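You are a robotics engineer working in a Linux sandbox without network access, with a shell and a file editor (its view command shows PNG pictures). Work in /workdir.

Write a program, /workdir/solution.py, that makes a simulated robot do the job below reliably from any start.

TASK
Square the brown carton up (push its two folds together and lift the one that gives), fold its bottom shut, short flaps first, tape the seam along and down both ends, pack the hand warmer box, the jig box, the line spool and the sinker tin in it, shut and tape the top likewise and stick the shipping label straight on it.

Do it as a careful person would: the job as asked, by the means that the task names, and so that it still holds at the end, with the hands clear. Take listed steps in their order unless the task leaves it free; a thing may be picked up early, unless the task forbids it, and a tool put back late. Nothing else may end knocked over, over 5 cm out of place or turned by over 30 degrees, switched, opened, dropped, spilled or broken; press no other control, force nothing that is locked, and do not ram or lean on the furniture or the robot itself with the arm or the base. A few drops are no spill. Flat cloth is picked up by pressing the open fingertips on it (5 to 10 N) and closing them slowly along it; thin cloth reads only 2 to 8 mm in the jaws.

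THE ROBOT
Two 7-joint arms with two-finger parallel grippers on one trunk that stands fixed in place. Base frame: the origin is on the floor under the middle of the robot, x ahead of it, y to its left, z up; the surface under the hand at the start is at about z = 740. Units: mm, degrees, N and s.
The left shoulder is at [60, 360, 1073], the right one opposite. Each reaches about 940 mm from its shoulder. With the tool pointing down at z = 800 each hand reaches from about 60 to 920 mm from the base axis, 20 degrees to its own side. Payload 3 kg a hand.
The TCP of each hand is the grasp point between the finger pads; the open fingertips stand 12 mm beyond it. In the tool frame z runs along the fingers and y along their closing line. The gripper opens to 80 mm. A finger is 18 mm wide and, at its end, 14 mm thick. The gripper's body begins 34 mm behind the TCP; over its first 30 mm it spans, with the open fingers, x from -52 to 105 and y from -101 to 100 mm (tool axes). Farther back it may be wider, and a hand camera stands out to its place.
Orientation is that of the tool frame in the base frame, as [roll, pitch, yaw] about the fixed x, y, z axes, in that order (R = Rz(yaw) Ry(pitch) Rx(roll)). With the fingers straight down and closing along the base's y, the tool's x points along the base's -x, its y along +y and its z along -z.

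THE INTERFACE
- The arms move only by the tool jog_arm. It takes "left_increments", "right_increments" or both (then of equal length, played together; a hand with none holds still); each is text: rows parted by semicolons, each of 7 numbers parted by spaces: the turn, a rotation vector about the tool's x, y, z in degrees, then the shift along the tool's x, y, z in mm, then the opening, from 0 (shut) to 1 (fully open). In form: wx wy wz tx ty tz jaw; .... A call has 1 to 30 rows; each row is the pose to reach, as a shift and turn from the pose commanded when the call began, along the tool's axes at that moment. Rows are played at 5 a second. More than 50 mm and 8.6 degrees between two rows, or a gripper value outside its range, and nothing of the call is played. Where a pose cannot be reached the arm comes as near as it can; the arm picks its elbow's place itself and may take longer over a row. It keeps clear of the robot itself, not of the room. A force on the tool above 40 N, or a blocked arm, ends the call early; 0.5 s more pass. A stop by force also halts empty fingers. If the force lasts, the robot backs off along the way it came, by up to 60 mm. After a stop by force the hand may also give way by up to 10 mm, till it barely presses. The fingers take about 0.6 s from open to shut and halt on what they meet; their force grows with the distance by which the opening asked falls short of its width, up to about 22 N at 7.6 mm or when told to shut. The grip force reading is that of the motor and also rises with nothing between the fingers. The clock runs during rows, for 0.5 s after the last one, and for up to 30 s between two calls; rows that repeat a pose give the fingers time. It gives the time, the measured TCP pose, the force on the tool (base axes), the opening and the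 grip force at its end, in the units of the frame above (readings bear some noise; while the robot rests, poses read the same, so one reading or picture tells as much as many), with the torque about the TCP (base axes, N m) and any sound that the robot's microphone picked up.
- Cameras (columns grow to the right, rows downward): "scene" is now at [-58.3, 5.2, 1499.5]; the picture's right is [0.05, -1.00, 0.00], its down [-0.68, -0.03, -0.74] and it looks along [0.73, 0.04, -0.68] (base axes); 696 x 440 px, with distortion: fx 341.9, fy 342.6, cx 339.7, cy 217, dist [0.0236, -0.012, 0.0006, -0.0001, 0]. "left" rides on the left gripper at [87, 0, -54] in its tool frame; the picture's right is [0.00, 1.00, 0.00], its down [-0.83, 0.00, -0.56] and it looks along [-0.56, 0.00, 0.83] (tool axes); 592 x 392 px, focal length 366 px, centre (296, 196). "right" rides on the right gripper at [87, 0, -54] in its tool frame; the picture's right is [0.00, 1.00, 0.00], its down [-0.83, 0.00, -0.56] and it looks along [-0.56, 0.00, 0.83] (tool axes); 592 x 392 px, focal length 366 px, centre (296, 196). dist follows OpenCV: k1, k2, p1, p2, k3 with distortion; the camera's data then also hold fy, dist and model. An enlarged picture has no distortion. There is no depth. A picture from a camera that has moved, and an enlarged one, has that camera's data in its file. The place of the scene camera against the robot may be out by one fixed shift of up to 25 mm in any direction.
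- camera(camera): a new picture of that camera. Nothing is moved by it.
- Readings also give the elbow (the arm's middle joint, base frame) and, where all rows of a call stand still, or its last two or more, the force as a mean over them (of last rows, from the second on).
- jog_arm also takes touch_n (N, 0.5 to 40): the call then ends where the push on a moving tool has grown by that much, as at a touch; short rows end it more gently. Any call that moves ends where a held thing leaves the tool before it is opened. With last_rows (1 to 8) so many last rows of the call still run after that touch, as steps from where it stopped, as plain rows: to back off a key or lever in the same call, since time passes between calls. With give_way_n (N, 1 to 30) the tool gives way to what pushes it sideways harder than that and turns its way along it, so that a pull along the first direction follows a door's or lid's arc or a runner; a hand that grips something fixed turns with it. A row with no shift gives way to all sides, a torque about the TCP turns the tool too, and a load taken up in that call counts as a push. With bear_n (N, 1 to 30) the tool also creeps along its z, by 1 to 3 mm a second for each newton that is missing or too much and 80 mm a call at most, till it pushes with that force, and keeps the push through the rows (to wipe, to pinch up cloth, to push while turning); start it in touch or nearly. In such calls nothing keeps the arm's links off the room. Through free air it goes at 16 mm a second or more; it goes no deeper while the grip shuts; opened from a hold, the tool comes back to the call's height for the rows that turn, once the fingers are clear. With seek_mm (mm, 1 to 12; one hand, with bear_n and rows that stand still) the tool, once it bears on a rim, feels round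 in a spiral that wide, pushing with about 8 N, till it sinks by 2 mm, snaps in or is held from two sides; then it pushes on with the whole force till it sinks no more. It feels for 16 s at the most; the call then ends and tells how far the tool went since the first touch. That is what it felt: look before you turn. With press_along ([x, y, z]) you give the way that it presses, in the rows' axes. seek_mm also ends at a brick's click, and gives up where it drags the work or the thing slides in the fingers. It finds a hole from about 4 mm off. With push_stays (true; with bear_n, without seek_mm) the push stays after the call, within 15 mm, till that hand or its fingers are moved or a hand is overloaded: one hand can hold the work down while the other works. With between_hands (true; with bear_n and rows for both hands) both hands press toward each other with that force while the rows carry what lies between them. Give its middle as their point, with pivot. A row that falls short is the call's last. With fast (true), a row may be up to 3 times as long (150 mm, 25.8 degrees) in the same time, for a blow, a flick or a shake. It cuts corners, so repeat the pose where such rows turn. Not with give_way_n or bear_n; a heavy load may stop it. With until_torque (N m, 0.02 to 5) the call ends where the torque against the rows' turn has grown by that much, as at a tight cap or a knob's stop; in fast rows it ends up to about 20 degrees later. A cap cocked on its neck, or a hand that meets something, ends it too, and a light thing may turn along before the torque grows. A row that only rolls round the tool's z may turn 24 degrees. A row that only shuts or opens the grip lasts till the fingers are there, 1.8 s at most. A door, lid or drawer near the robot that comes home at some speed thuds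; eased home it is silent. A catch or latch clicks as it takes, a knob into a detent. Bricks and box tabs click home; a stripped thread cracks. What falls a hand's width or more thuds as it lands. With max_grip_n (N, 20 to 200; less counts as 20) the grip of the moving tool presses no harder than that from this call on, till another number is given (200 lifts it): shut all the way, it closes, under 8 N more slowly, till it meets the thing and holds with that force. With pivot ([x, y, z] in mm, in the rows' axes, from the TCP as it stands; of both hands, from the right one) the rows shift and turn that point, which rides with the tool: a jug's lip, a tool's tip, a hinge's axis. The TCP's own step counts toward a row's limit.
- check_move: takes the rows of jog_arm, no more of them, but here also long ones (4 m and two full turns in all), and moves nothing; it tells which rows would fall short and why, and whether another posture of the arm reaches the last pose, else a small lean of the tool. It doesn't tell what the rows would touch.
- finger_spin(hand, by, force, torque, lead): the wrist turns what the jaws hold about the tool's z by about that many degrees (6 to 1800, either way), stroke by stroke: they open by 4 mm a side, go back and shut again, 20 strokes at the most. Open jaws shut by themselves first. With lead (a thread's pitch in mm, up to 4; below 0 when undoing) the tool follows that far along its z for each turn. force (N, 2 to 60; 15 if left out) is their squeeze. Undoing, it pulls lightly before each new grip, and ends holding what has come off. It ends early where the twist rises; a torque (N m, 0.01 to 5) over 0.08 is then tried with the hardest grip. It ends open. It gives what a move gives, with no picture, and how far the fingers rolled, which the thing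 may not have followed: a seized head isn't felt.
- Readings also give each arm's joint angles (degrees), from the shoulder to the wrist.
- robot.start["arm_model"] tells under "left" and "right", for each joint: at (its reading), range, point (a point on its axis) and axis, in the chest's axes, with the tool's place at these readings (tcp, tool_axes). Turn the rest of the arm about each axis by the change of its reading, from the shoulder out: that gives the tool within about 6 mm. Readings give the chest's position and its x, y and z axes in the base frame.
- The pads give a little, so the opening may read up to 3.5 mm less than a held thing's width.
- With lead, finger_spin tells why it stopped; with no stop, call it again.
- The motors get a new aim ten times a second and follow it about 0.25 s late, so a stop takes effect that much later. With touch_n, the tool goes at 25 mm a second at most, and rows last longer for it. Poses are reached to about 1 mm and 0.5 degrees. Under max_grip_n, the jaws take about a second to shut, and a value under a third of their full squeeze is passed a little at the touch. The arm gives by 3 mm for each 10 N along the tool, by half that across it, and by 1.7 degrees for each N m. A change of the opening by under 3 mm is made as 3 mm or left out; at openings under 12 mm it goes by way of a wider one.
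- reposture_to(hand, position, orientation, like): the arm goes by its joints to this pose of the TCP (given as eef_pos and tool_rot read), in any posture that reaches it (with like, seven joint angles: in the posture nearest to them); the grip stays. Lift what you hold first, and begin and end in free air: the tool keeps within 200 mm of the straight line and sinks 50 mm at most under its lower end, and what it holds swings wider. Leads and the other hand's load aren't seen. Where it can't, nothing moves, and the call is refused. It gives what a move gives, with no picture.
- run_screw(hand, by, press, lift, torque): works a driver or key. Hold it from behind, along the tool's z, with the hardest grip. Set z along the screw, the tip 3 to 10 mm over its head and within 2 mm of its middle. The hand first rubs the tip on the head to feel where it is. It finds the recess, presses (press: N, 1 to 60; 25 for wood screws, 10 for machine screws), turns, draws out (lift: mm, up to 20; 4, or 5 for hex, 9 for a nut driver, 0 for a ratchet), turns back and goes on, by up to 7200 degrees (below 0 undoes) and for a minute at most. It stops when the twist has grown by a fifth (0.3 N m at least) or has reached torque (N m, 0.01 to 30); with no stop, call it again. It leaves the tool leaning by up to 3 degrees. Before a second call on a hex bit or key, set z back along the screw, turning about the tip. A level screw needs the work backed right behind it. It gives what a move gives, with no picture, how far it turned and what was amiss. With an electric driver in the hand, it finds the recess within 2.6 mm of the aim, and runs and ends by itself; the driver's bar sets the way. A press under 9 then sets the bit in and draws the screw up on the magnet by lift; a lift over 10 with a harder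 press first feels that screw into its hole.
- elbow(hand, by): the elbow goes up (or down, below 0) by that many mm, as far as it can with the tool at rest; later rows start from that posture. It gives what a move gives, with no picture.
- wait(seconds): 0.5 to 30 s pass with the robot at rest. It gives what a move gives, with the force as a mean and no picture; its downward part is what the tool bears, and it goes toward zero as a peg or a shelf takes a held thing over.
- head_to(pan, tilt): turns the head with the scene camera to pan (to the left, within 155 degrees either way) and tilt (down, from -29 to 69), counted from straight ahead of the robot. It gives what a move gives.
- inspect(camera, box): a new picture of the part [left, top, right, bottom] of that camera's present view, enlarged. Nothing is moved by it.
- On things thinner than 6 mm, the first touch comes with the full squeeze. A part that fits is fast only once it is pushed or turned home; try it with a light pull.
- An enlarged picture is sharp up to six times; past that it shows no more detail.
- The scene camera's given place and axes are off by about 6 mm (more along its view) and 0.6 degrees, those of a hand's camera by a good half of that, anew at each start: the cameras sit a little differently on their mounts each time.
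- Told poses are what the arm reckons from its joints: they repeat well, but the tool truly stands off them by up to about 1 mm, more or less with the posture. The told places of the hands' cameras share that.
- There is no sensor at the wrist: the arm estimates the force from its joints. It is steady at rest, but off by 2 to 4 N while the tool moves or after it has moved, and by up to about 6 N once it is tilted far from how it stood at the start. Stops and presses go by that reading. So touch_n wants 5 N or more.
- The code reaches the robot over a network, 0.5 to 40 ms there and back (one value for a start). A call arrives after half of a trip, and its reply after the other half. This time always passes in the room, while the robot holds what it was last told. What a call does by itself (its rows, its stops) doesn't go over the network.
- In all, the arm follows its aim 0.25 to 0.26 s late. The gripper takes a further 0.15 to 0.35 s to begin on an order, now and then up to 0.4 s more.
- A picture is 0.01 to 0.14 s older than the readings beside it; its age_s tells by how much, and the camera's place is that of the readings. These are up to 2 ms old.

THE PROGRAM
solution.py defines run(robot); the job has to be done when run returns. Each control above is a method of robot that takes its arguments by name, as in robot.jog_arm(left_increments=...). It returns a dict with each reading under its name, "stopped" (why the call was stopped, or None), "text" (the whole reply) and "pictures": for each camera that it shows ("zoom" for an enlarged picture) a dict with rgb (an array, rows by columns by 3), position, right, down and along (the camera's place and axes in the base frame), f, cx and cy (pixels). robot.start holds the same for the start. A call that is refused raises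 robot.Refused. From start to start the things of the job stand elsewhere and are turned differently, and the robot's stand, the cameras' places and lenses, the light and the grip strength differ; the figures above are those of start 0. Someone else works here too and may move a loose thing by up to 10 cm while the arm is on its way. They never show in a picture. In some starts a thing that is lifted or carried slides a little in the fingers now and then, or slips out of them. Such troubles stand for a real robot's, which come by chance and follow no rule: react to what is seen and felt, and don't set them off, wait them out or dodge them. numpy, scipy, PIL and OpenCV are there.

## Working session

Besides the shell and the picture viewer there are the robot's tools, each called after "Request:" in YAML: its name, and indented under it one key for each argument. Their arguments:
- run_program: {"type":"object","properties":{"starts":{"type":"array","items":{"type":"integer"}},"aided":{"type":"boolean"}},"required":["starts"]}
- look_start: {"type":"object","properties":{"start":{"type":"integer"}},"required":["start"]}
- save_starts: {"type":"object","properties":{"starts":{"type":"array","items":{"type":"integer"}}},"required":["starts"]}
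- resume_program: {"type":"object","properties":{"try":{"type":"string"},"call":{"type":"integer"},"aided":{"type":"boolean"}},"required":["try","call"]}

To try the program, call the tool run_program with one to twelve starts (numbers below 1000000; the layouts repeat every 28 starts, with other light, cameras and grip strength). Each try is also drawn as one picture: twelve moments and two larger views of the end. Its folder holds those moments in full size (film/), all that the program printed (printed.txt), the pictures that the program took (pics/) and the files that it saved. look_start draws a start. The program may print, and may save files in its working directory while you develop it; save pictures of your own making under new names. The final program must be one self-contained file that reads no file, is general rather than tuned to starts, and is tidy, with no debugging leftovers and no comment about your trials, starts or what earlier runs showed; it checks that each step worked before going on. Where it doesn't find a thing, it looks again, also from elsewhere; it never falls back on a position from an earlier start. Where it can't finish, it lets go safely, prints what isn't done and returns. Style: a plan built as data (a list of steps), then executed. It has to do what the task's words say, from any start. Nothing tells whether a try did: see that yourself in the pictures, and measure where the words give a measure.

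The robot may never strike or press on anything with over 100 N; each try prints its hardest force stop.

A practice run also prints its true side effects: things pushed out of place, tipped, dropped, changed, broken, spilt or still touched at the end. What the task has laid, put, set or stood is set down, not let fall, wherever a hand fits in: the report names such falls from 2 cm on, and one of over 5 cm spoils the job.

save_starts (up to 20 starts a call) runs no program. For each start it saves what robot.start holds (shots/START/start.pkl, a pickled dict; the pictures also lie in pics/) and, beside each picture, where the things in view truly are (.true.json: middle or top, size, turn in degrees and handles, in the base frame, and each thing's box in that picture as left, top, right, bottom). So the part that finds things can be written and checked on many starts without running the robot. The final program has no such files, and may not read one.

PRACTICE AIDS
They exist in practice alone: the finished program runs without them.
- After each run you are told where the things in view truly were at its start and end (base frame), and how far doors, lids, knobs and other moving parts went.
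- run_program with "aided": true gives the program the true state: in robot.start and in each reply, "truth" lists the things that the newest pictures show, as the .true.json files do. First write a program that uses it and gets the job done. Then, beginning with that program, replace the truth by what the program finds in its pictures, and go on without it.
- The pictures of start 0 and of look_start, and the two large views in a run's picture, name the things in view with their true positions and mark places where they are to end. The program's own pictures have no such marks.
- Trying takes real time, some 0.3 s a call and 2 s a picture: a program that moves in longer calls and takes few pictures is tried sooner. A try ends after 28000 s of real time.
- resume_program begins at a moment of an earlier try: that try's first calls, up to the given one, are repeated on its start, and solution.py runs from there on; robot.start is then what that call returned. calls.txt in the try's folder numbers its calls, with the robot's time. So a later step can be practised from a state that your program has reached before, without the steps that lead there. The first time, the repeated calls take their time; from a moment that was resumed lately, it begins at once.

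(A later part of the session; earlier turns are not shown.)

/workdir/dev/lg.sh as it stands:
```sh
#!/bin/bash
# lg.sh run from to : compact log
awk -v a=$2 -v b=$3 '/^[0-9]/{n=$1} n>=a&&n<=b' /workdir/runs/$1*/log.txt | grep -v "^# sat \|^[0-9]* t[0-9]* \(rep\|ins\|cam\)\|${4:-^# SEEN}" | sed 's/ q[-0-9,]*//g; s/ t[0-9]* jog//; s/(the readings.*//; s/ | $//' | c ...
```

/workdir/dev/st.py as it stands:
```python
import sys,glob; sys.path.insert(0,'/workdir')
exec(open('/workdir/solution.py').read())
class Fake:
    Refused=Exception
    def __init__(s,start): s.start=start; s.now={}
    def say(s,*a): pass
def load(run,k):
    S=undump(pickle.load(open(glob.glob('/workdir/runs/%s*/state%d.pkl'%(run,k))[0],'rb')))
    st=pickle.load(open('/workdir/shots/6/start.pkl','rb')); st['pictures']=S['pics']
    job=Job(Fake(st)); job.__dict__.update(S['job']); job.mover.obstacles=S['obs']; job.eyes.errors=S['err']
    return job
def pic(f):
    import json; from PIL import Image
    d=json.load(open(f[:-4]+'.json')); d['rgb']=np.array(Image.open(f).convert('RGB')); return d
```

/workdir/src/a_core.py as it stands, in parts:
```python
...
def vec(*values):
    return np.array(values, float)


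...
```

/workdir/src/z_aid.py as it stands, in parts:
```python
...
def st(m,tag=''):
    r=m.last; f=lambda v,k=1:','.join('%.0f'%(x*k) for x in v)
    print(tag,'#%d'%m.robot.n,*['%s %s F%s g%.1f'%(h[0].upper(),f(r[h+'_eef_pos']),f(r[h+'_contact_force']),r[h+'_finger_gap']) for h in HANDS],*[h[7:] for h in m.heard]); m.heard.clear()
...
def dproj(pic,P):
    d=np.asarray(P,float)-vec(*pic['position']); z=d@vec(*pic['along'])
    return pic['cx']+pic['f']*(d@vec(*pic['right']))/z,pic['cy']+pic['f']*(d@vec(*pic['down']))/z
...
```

Request:
run_program:
  starts: [6]
  aided: true

```text
start 6: the program ran to its end; ended at 1075 s after 686 calls; force stops 0; side effects: line spool was let fall 3 cm into its place; sinker tin was let fall 2 cm into its place; picture: runs/060_start6/film.png
truly, at the start (base frame, mm): hand warmer box middle [706.0, 147.0, 757.0], turned -56.0 degrees; brown carton inside top [655.0, -125.0, 818.0], turned -90.0 degrees; jig box middle [605.0, 282.0, 753.0], turned 141.0 degrees; line spool middle [577.0, 178.0, 752.0], turned -171.0 degrees; sinker tin middle [710.0, 272.0, 754.0], turned -8.0 degrees; shipping label middle [851.0, 89.0, 815.0], turned -100.0 degrees; brown carton back bottom flap middle [611.0, -275.0, 751.0], turned to 0.0 degrees (shut 90.0, open 0.0); brown carton front bottom flap middle [611.0, -125.0, 742.0], turned to 0.0 degrees (shut 90.0, open 0.0); brown carton left bottom flap middle [615.0, -100.0, 748.0], turned to 0.0 degrees (shut 90.0, open 0.0); brown carton back wall middle [700.0, -275.0, 751.0], turned to 178.0 degrees (shut 90.0, open 0.0); brown carton left wall middle [700.0, -100.0, 748.0], turned to 2.0 degrees (shut 90.0, open 0.0); brown carton back top flap middle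 [789.0, -275.0, 751.0], turned to 0.0 degrees (shut 90.0, open 0.0); brown carton left top flap middle [785.0, -100.0, 748.0], turned to 0.0 degrees (shut 90.0, open 0.0); brown carton front top flap middle [789.0, -125.0, 742.0], turned to 0.0 degrees (shut 90.0, open 0.0); blue tape gun middle [749.0, -461.0, 769.0], turned 6.0 degrees
truly, at the end (base frame, mm): brown carton middle [669.0, -39.0, 792.0], turned -59.0 degrees; jig box middle [622.0, -139.0, 760.0], turned -136.0 degrees; sinker tin middle [645.0, -67.0, 760.0], turned -134.0 degrees; shipping label middle [851.0, 90.0, 815.0], turned -101.0 degrees; brown carton back top flap middle [564.0, -103.0, 866.0], turned to 52.6 degrees (shut 90.0, open 0.0); brown carton left top flap middle [572.0, -24.0, 841.0], turned to 87.6 degrees (shut 90.0, open 0.0); brown carton front top flap middle [643.0, -54.0, 866.0], turned to 52.5 degrees (shut 90.0, open 0.0); brown carton left wall middle [552.0, 9.0, 792.0], turned to 89.3 degrees (shut 90.0, open 0.0); brown carton right top flap middle [636.0, -134.0, 841.0], turned to 87.6 degrees (shut 90.0, open 0.0); brown carton back wall middle [538.0, -119.0, 792.0], turned to 90.7 degrees (shut 90.0, open 0.0); brown carton right wall middle [656.0, -166.0, 792.0], turned to 89.3 degrees (shut 90.0, open 0.0); brown carton right bottom flap middle [636.0, -134.0, 745.0], turned to 89.7 degrees (shut 90.0, open 0.0); blue tape gun middle [737.0, -498.0, 786.0], turned 23.0 degrees
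truly, parts that move: brown carton back bottom flap turns from 90 (shut) to 0 (open) degrees: 0 at the start, -2.9 to 90.3 on the way, 90 at the end; brown carton front bottom flap turns from 90 (shut) to 0 (open) degrees: 0 at the start, 0 to 90.3 on the way, 90 at the end; brown carton left bottom flap turns from 90 (shut) to 0 (open) degrees: 0 at the start, 0 to 143.6 on the way, 89.7 at the end; brown carton back wall turns from 90 (shut) to 0 (open) degrees: 178 at the start, 45 to 178 on the way, 90.7 at the end; brown carton left wall turns from 90 (shut) to 0 (open) degrees: 2 at the start, 2 to 135.1 on the way, 89.3 at the end; brown carton back top flap turns from 90 (shut) to 0 (open) degrees: 0 at the start, -86.2 to 89.6 on the way, 52.6 at the end; brown carton left top flap turns from 90 (shut) to 0 (open) degrees: 0 at the start, -80.6 to 138.7 on the way, 87.6 at the end; brown carton front top flap turns from 90 (shut) to 0 (open) degrees: 0 at the start, -86.7 to 89.8 on the way, 52.5 at the end
0@0; 1@31 [635. -60.] 122;   TROUBLE #42 square the carton up stopped in row 4 (left hand): the held thing left the tool; the commanded pose is now the measured one
2@31; 3@74; 4@95; 5@115;   TROUBLE #142 tape the bottom stopped (right hand): the held thing left the tool; the commanded pose is now the measured one
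slip [ 0.5 -0.5 -0.8] -0.7 -0.8 -0.0 -0.7 0.0 -2.8   TROUBLE #199 tape the bottom stopped (right hand): the held thing left the tool; the commanded pose is now the measured one
6@128 rip rip, rip snap; 7@221; 8@248; 9@269; 10@287; 11@301; 12@339; 13@367; 14@395; 15@424; 16@442;   TROUBLE #524 tape the top the tape gun is nowhere to be seen
  TROUBLE #578 tape the top the tape gun is nowhere to be seen
  TROUBLE #632 tape the top the tape gun is nowhere to be seen
  TROUBLE #686 tape the top the tape gun is nowhere to be seen
```

```bash
cd /workdir; dev/lg.sh 060 36 50 xx| cut -c1-150; echo; dev/lg.sh 060 128 160 xx| cut -c1-150; echo;  dev/lg.sh 060 183 215 | cut -c1-150; grep "MOVED\|sat" runs/060*/log.txt | tr '\n' ' ' | sed 's/# sat the//g; s/seam at//g' | cut -c1-900
```

```text
36 l4 | L 705,148,815 F-0,-0,-0 g76 R 712,-453,1076 F-0,1,-0 g80
37 l1 | L 705,148,774 F1,2,0 g76 R 712,-453,1076 F-1,1,-0 g80
38 l4 | L 706,148,774 F1,2,1 g51 R 712,-453,1076 F-1,1,-0 g80
# MOVED hand warmer box 706.0 147.0 787.0 -56.0
39 l4 | L 705,148,804 F-1,1,0 g51 R 712,-453,1076 F-1,1,-1 g80
# MOVED hand warmer box 706.0 147.0 887.0 -56.0
40 l4 | L 705,148,904 F-2,-1,-3 g51 R 712,-453,1076 F-1,0,-1 g80
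# MOVED hand warmer box 821.0 280.0 886.0 0.0
# MOVED hand warmer box 820.0 280.0 757.0 0.0
42 l4 | L 820,280,804 F-0,2,-1 g42 R 712,-453,1076 F0,0,-0 g80 | stopped in row 4 (left hand): the held thing left the tool; the commanded pose is now
# TROUBLE stopped in row 4 (left hand): the held thing left the tool; the commanded pose is now the measured one
43 l4 | L 820,280,803 F0,1,-0 g40 R 712,-453,1076 F0,0,-0 g80
#   C 700 -127 90 1 -0 -0 -0 0 err [-0.2 -1.7] 0.4 in=655,-125,818/-90

#   C 633 -55 121 92 54 86 58 88 err [ 2.  -2.6] -0.6 in=631,-53,911/-58
# STEP 6 tape the bottom
129 r4 | L 466,383,1198 F1,3,-0 g80 R 466,-463,1198 F2,2,-1 g48
# SEEN tape gun [-0.2  4.   0. ] 0.3
133 r5 | L 466,383,1198 F0,2,-0 g80 R 703,-480,817 F0,2,1 g48
134 r1 | L 466,383,1198 F0,2,-1 g80 R 703,-480,778 F1,2,0 g48
135 r4 | L 466,383,1198 F0,2,-1 g80 R 703,-480,777 F2,2,0 g22
# MOVED blue tape gun 749.0 -458.0 799.0 6.0
137 r4 | L 466,383,1198 F-1,1,-0 g80 R 703,-480,807 F2,2,-5 g22
# MOVED blue tape gun 748.0 -459.0 899.0 6.0
138 r4 | L 466,382,1198 F-0,1,0 g80 R 703,-481,907 F1,2,-5 g22
139 l4 r4 | L 466,383,1198 F-0,1,0 g48 R 703,-480,907 F1,2,-5 g22
# MOVED blue tape gun 818.0 -430.0 769.0 -4.0
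# TROUBLE stopped (right hand): the held thing left the tool; the commanded pose is now the measured one
143 r4 | L 599,2,1023 F0,0,-1 g48 R 722,-409,949 F1,2,-1 g40
#   C 633 -55 121 92 53 86 56 90 err [ 2.  -2.8] -0.6 in=631,-53,911/-58
# SEEN jig box [-1.2  0.2  0. ] -0.3
# SEEN jig box [-1.5  0.8  0. ] -0.6
# SEEN line spool [-2.3  0.6  0. ] 0.2
# SEEN line spool [-2.7  0.4  0. ] -0.4
# SEEN sinker tin [-1.8  1.7  0. ] 0.4
# SEEN sinker tin [-2.   1.7  0. ] -0.5
# SEEN shipping label [-1.   0.6  0. ] 1.1
# SEEN shipping label [-0.4  0.6  0. ] 0.9
153 r4 | L 467,383,1198 F-1,-0,1 g48 R 466,-463,1198 F1,1,0 g48
# SEEN tape gun [0.5 3.5 0. ] -0.6
157 r5 | L 466,383,1198 F-1,1,-1 g48 R 769,-440,818 F0,4,0 g48
158 r1 | L 467,383,1198 F-1,1,-1 g48 R 769,-440,777 F0,2,0 g48
159 r4 | L 467,383,1198 F-1,1,-1 g48 R 769,-440,777 F0,2,0 g22
# MOVED blue tape gun 818.0 -428.0 799.0 -5.0

183 l6 | L 652,39,935 F0,2,15 g0 R 705,-190,1085 F2,2,3 g22
# MOVED blue tape gun 677.0 -130.0 1034.0 121.0
184 r8 | L 652,39,935 F1,2,15 g0 R 673,-139,1085 F3,1,4 g22 | heard: rip, rip
# MOVED blue tape gun 640.0 -69.0 1034.0 121.0
185 r9 | L 652,39,935 F1,3,15 g0 R 636,-78,1085 F2,2,3 g22 | heard: rip
# MOVED blue tape gun 522.0 127.0 1018.0 -58.0
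186 r28 | L 652,39,935 F2,1,14 g0 R 488,166,1026 F2,5,-6 g22 | heard: rip
# MOVED blue tape gun 522.0 126.0 984.0 -58.0
187 r7 | L 652,39,935 F2,2,14 g0 R 489,164,994 F-1,8,-4 g22 | heard: rip
# MOVED blue tape gun 549.0 82.0 1014.0 -58.0
188 r13 | L 652,38,935 F1,2,14 g0 R 520,113,1042 F-1,6,-3 g22 | heard: snap
# MOVED blue tape gun 523.0 128.0 1006.0 -59.0
189 r13 | L 652,39,935 F2,1,14 g0 R 492,162,1028 F2,4,-5 g22
190 l4 | L 712,72,1067 F1,3,0 g0 R 491,162,1028 F2,3,-5 g22
# MOVED blue tape gun 458.0 174.0 1036.0 -39.0
# MOVED blue tape gun 377.0 212.0 1045.0 -15.0
# MOVED blue tape gun 632.0 44.0 1042.0 -25.0
# MOVED blue tape gun 796.0 -231.0 1039.0 -28.0
# MOVED blue tape gun 786.0 -350.0 954.0 -11.0
# MOVED blue tape gun 737.0 -498.0 786.0 23.0
# TROUBLE stopped (right hand): the held thing left the tool; the commanded pose is now the measured one
200 r4 | L 466,383,1198 F-0,2,2 g0 R 704,-480,910 F1,2,-2 g40
201 l4 | L 466,383,1198 F-0,2,2 g40 R 704,-480,910 F1,2,-2 g40
#   C 634 -55 122 92 90 90 90 90 err [ 1.  -2.2] -0.3 in=633,-52,911/-58
#   C 634 -55 122 92 90 90 90 90 err [ 1.  -2.4] -0.4 in=633,-52,911/-58
# MOVED hand warmer box 706.0 147.0 787.0 -56.0 # MOVED hand warmer box 706.0 147.0 887.0 -56.0 # MOVED hand warmer box 821.0 280.0 886.0 0.0 # MOVED hand warmer box 820.0 280.0 757.0 0.0 # MOVED shipping label 853.0 90.0 830.0 -101.0 # MOVED shipping label 851.0 90.0 815.0 -101.0 # MOVED blue tape gun 749.0 -458.0 799.0 6.0 # MOVED blue tape gun 748.0 -459.0 899.0 6.0 # MOVED blue tape gun 818.0 -430.0 769.0 -4.0 # MOVED blue tape gun 818.0 -428.0 799.0 -5.0 # MOVED blue tape gun 817.0 -427.0 898.0 -5.0 # MOVED blue tape gun 821.0 -390.0 948.0 -32.0 # MOVED blue tape gun 805.0 -348.0 984.0 -52.0 # MOVED blue tape gun 777.0 -294.0 1011.0 -63.0 # MOVED blue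 tape gun 737.0 -223.0 1038.0 -55.0 # MOVED blue tape gun 722.0 -201.0 1018.0 -56.0 # MOVED blue tape gun 711.0 -182.0 1019.0 -57.0 # MOVED blue tape gun 710.0 -181.0 1055.0 -58.0 # MOVED blue tape gun 702.0 -170.0 1076.0 -53.0 # MOVED 
```

View /workdir/runs/060_start6/film.png

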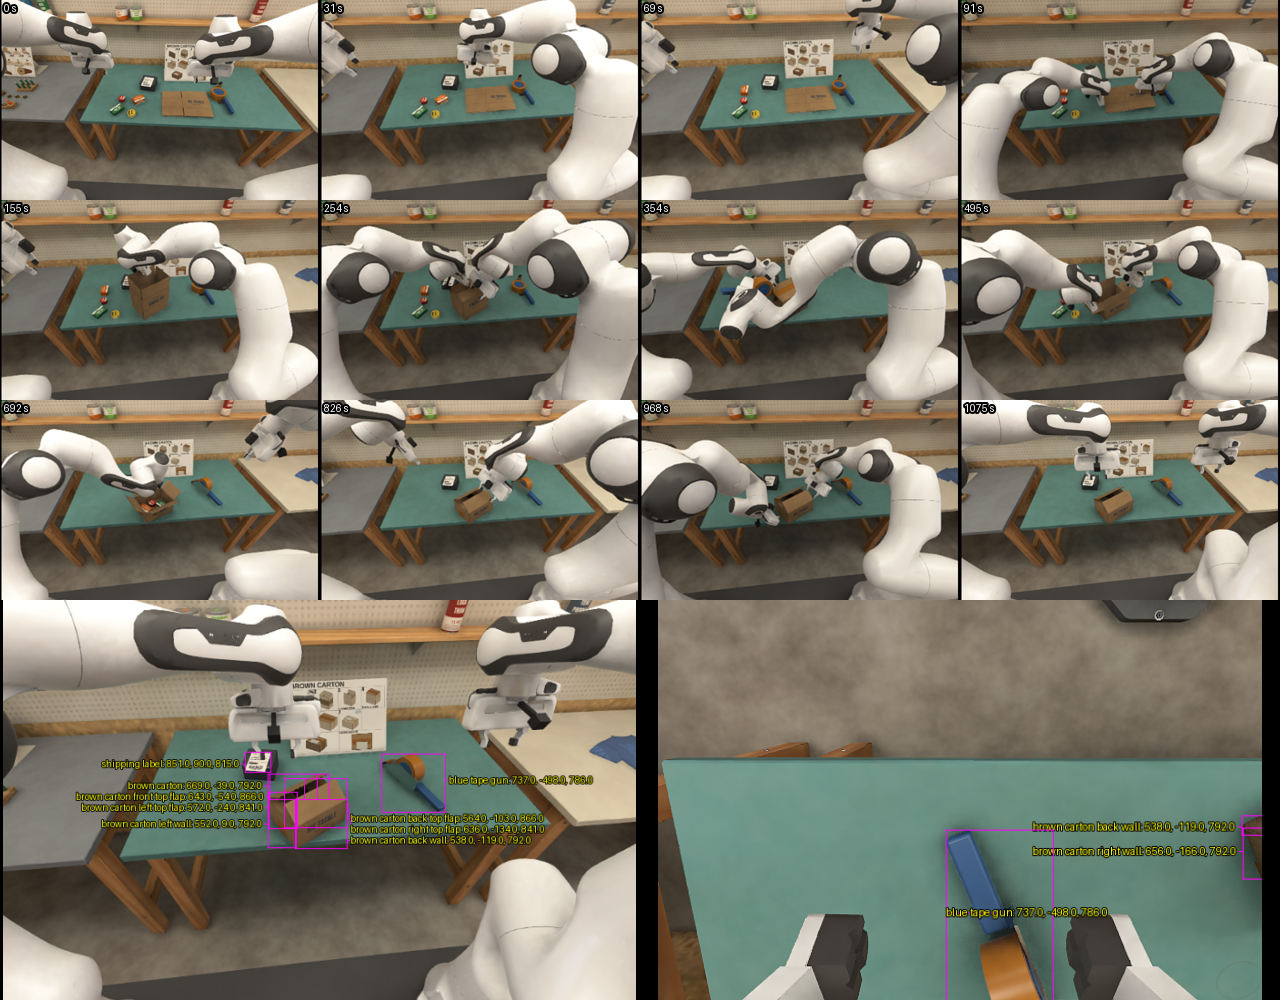

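```bash
cd /workdir; grep -A1 -B3 "MOVED ship" runs/060*/log.txt | sed 's/ q[-0-9,]*//g' | cut -c1-150 | head -30; dev/lg.sh 060 52 68; grep "sat" runs/060*/log.txt | awk '{printf "%s ",$NF}'; cat shots/6/pics/000_scene.true.json | python -c "
import json,sys
t=json.load(sys.stdin); t=t['things'] if isinstance(t,dict) else t
print([x for x in t if 'gun' in x['name'] or 'feeder' in x['name']])"
```

```text
60 t87 jog l3 | L 699,-14,754 F1,2,-0 g60 R 701,-349,768 F0,2,-0 g80 | 
61 t89 jog r7 | L 699,-12,754 F1,2,-0 g60 R 701,-335,768 F0,-1,0 g80 | stopped in row 6 (right hand): the force on the tool changed by as much as was 
62 t92 jog l9 r9 | L 700,-6,754 F-0,9,-0 g60 R 702,-327,799 F2,-8,1 g80 | 
# MOVED shipping label 853.0 90.0 830.0 -101.0
63 t95 jog l16 r16 | L 699,27,785 F-1,2,-1 g60 R 701,-138,901 F-1,-3,3 g80 | 
# MOVED shipping label 851.0 90.0 815.0 -101.0
64 t97 jog l5 | L 698,120,956 F-0,1,-1 g60 R 700,-136,901 F-2,1,4 g80 | 
52 l4 r4 | L 466,382,1198 F-0,1,-1 g60 R 466,-463,1198 F0,2,-0 g80
58 l3 r3 | L 700,-6,770 F0,2,-2 g60 R 701,-349,783 F-0,3,0 g80
59 l3 r3 | L 699,-5,754 F-1,1,-1 g60 R 701,-349,768 F0,2,-0 g80
60 l3 | L 699,-14,754 F1,2,-0 g60 R 701,-349,768 F0,2,-0 g80
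61 r7 | L 699,-12,754 F1,2,-0 g60 R 701,-335,768 F0,-1,0 g80 | stopped in row 6 (right hand): the force on the tool changed by as much as was asked; the commanded pose no
62 l9 r9 | L 700,-6,754 F-0,9,-0 g60 R 702,-327,799 F2,-8,1 g80
# MOVED shipping label 853.0 90.0 830.0 -101.0
63 l16 r16 | L 699,27,785 F-1,2,-1 g60 R 701,-138,901 F-1,-3,3 g80
# MOVED shipping label 851.0 90.0 815.0 -101.0
64 l5 | L 698,120,956 F-0,1,-1 g60 R 700,-136,901 F-2,1,4 g80
65 r6 | L 698,120,957 F-1,1,-1 g60 R 703,-70,869 F-5,-13,27 g80
66 t124 wai {'seconds': 25} | L 698,120,956 F-1,0,-1 g60 R 703,-68,870 F-1,-6,24 g80
67 r12 | L 699,120,956 F-0,1,-2 g60 R 700,-212,972 F1,2,-1 g80
30 30 29 29 29 29 29 29 29 29 28 29 30 29 29 29 29 29 29 29 29 29 28 29 [{'name': 'blue tape gun', 'centre': [749.0, -461.0, 769.0], 'size': [307.0, 125.0, 58.0], 'yaw': 6.0, 'tilt': 0, 'foot_top_z': [740.0, 798.0], 'handles': [[658.0, -488.0, 769.0]], 'box': [458, 180, 513, 252]}]
```

```bash
cd /workdir; cat lay.py | head -40; ls shots | wc -l; ls dev; python - <<'EOF'
import json,glob
t=json.load(open('/workdir/shots/14/pics/000_scene.true.json')); t=t['things'] if isinstance(t,dict) else t
print([(x['name'],x.get('size')) for x in t if 'carton' not in x['name']])
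EOF
```

```text
import json,numpy as np
def layout(s):
    T={}
    for c in ['scene','right','left']:
        for t in json.load(open(f'/workdir/shots/{s}/pics/000_{c}.true.json'))['things']: T[t['name']]=t
    L={}
    for k,n in (('feeder','label feeder'),('gun','blue tape gun'),('warmer','hand warmer box'),('jig','jig box'),('spool','line spool'),('tin','sinker tin')):
        if n in T: L[k]=(*T[n]['centre'][:2],T[n]['yaw'])
    if 'brown carton inside' in T:
        t=T['brown carton inside']; y=np.radians(t['yaw']+90); L['c']=(t['top'][0]+45*np.cos(y),t['top'][1]+45*np.sin(y),t['yaw']+90)
    elif 'brown carton' in T: t=T['brown carton']; L['c']=(*t['centre'][:2],t['yaw']+90)
    return L
if __name__=='__main__':
    for s in range(28):
        L=layout(s); print(s,*['%s %d,%d%s'%(k[0],*L[k][:2],'/%d'%L[k][2] if k in('c','feeder') else '') for k in ('c','feeder','warmer','jig','spool','tin') if k in L])
28
a1.py
a2.py
b1.py
base.py
c1.py
c2.py
c3.py
col.py
crop.py
d1.py
d10.py
d2.py
d3.py
d4.py
d5.py
d6.py
d7.py
d8.py
d9.py
e1.py
e2.py
ed.py
f1.py
g1.py
job.py
k1.py
k10.py
k11.py
k12.py
k13.py
k14.py
k2.py
k3.py
k4.py
k5.py
k6.py
k7.py
k8.py
k9.py
lg.sh
look1.py
look2.py
look3.py
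map.py
mm.py
p0.py
pk.py
pk2.py
pk3.py
pk4.py
roll2d.py
st.py
[('hand warmer box', [80.0, 52.0, 34.0]), ('jig box', [85.0, 50.0, 26.0]), ('line spool', [54.0, 54.0, 24.0]), ('sinker tin', [49.0, 49.0, 28.0]), ('shipping label', [76.0, 114.0, 0.0]), ('label feeder', [120.0, 118.0, 75.0])]
```

```bash
cd /workdir; cat dev/crop.py; python - <<'EOF'
exec(open('/workdir/dev/st.py').read())
import json
from PIL import Image
fs=sorted(glob.glob('runs/060*/pics/*.png'))
out=[]
for f in fs[-22:]:
    p=pic(f); u,v=dproj(p,(737,-498,786)); d=np.linalg.norm(vec(737,-498,786)-p['position'])
    h,w=p['rgb'].shape[:2]
    if 30<u<w-30 and 30<v<h-30:
        r=190*p['f']/d; print(f[-14:],int(d)); out.append(Image.fromarray(p['rgb']).crop((u-r,v-r,u+r,v+r)).resize((380,380),Image.LANCZOS))
out=out[-6:]
m=Image.new('RGB',(380*3,380*((len(out)+2)//3)))
for i,o in enumerate(out): m.paste(o,(i%3*380,i//3*380))
m.save('pics/m.png')
EOF
```

```text
import sys,glob
from PIL import Image,ImageEnhance
# crop.py run idx... (negative = from the end); centre crops, brightened
fs=sorted(glob.glob('/workdir/runs/%s*/pics/*.png'%sys.argv[1])); ks=[int(a) for a in sys.argv[2:]]
W=Image.new('RGB',(400*len(ks),400))
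for n,k in enumerate(ks):
    i=Image.open(fs[k]).convert('RGB'); w,h=i.size; s=int(h*.42); print(fs[k].split('/')[-1],end=' ')
    W.paste(ImageEnhance.Brightness(i.crop((w//2-s,h//2-s-10,w//2+s,h//2+s-10)).resize((400,400),Image.LANCZOS)).enhance(1.4),(400*n,0))
W.save('/workdir/pics/m.png')
/677_right.png 546
/680_right.png 401
/683_right.png 488
s/690_zoom.png 1174
s/691_zoom.png 1109
s/693_zoom.png 1173
s/699_zoom.png 1173
s/700_zoom.png 710
s/712_zoom.png 1174
s/713_zoom.png 1108
s/715_zoom.png 1173
/729_right.png 470
/732_right.png 546
/735_right.png 401
/739_right.png 488
```

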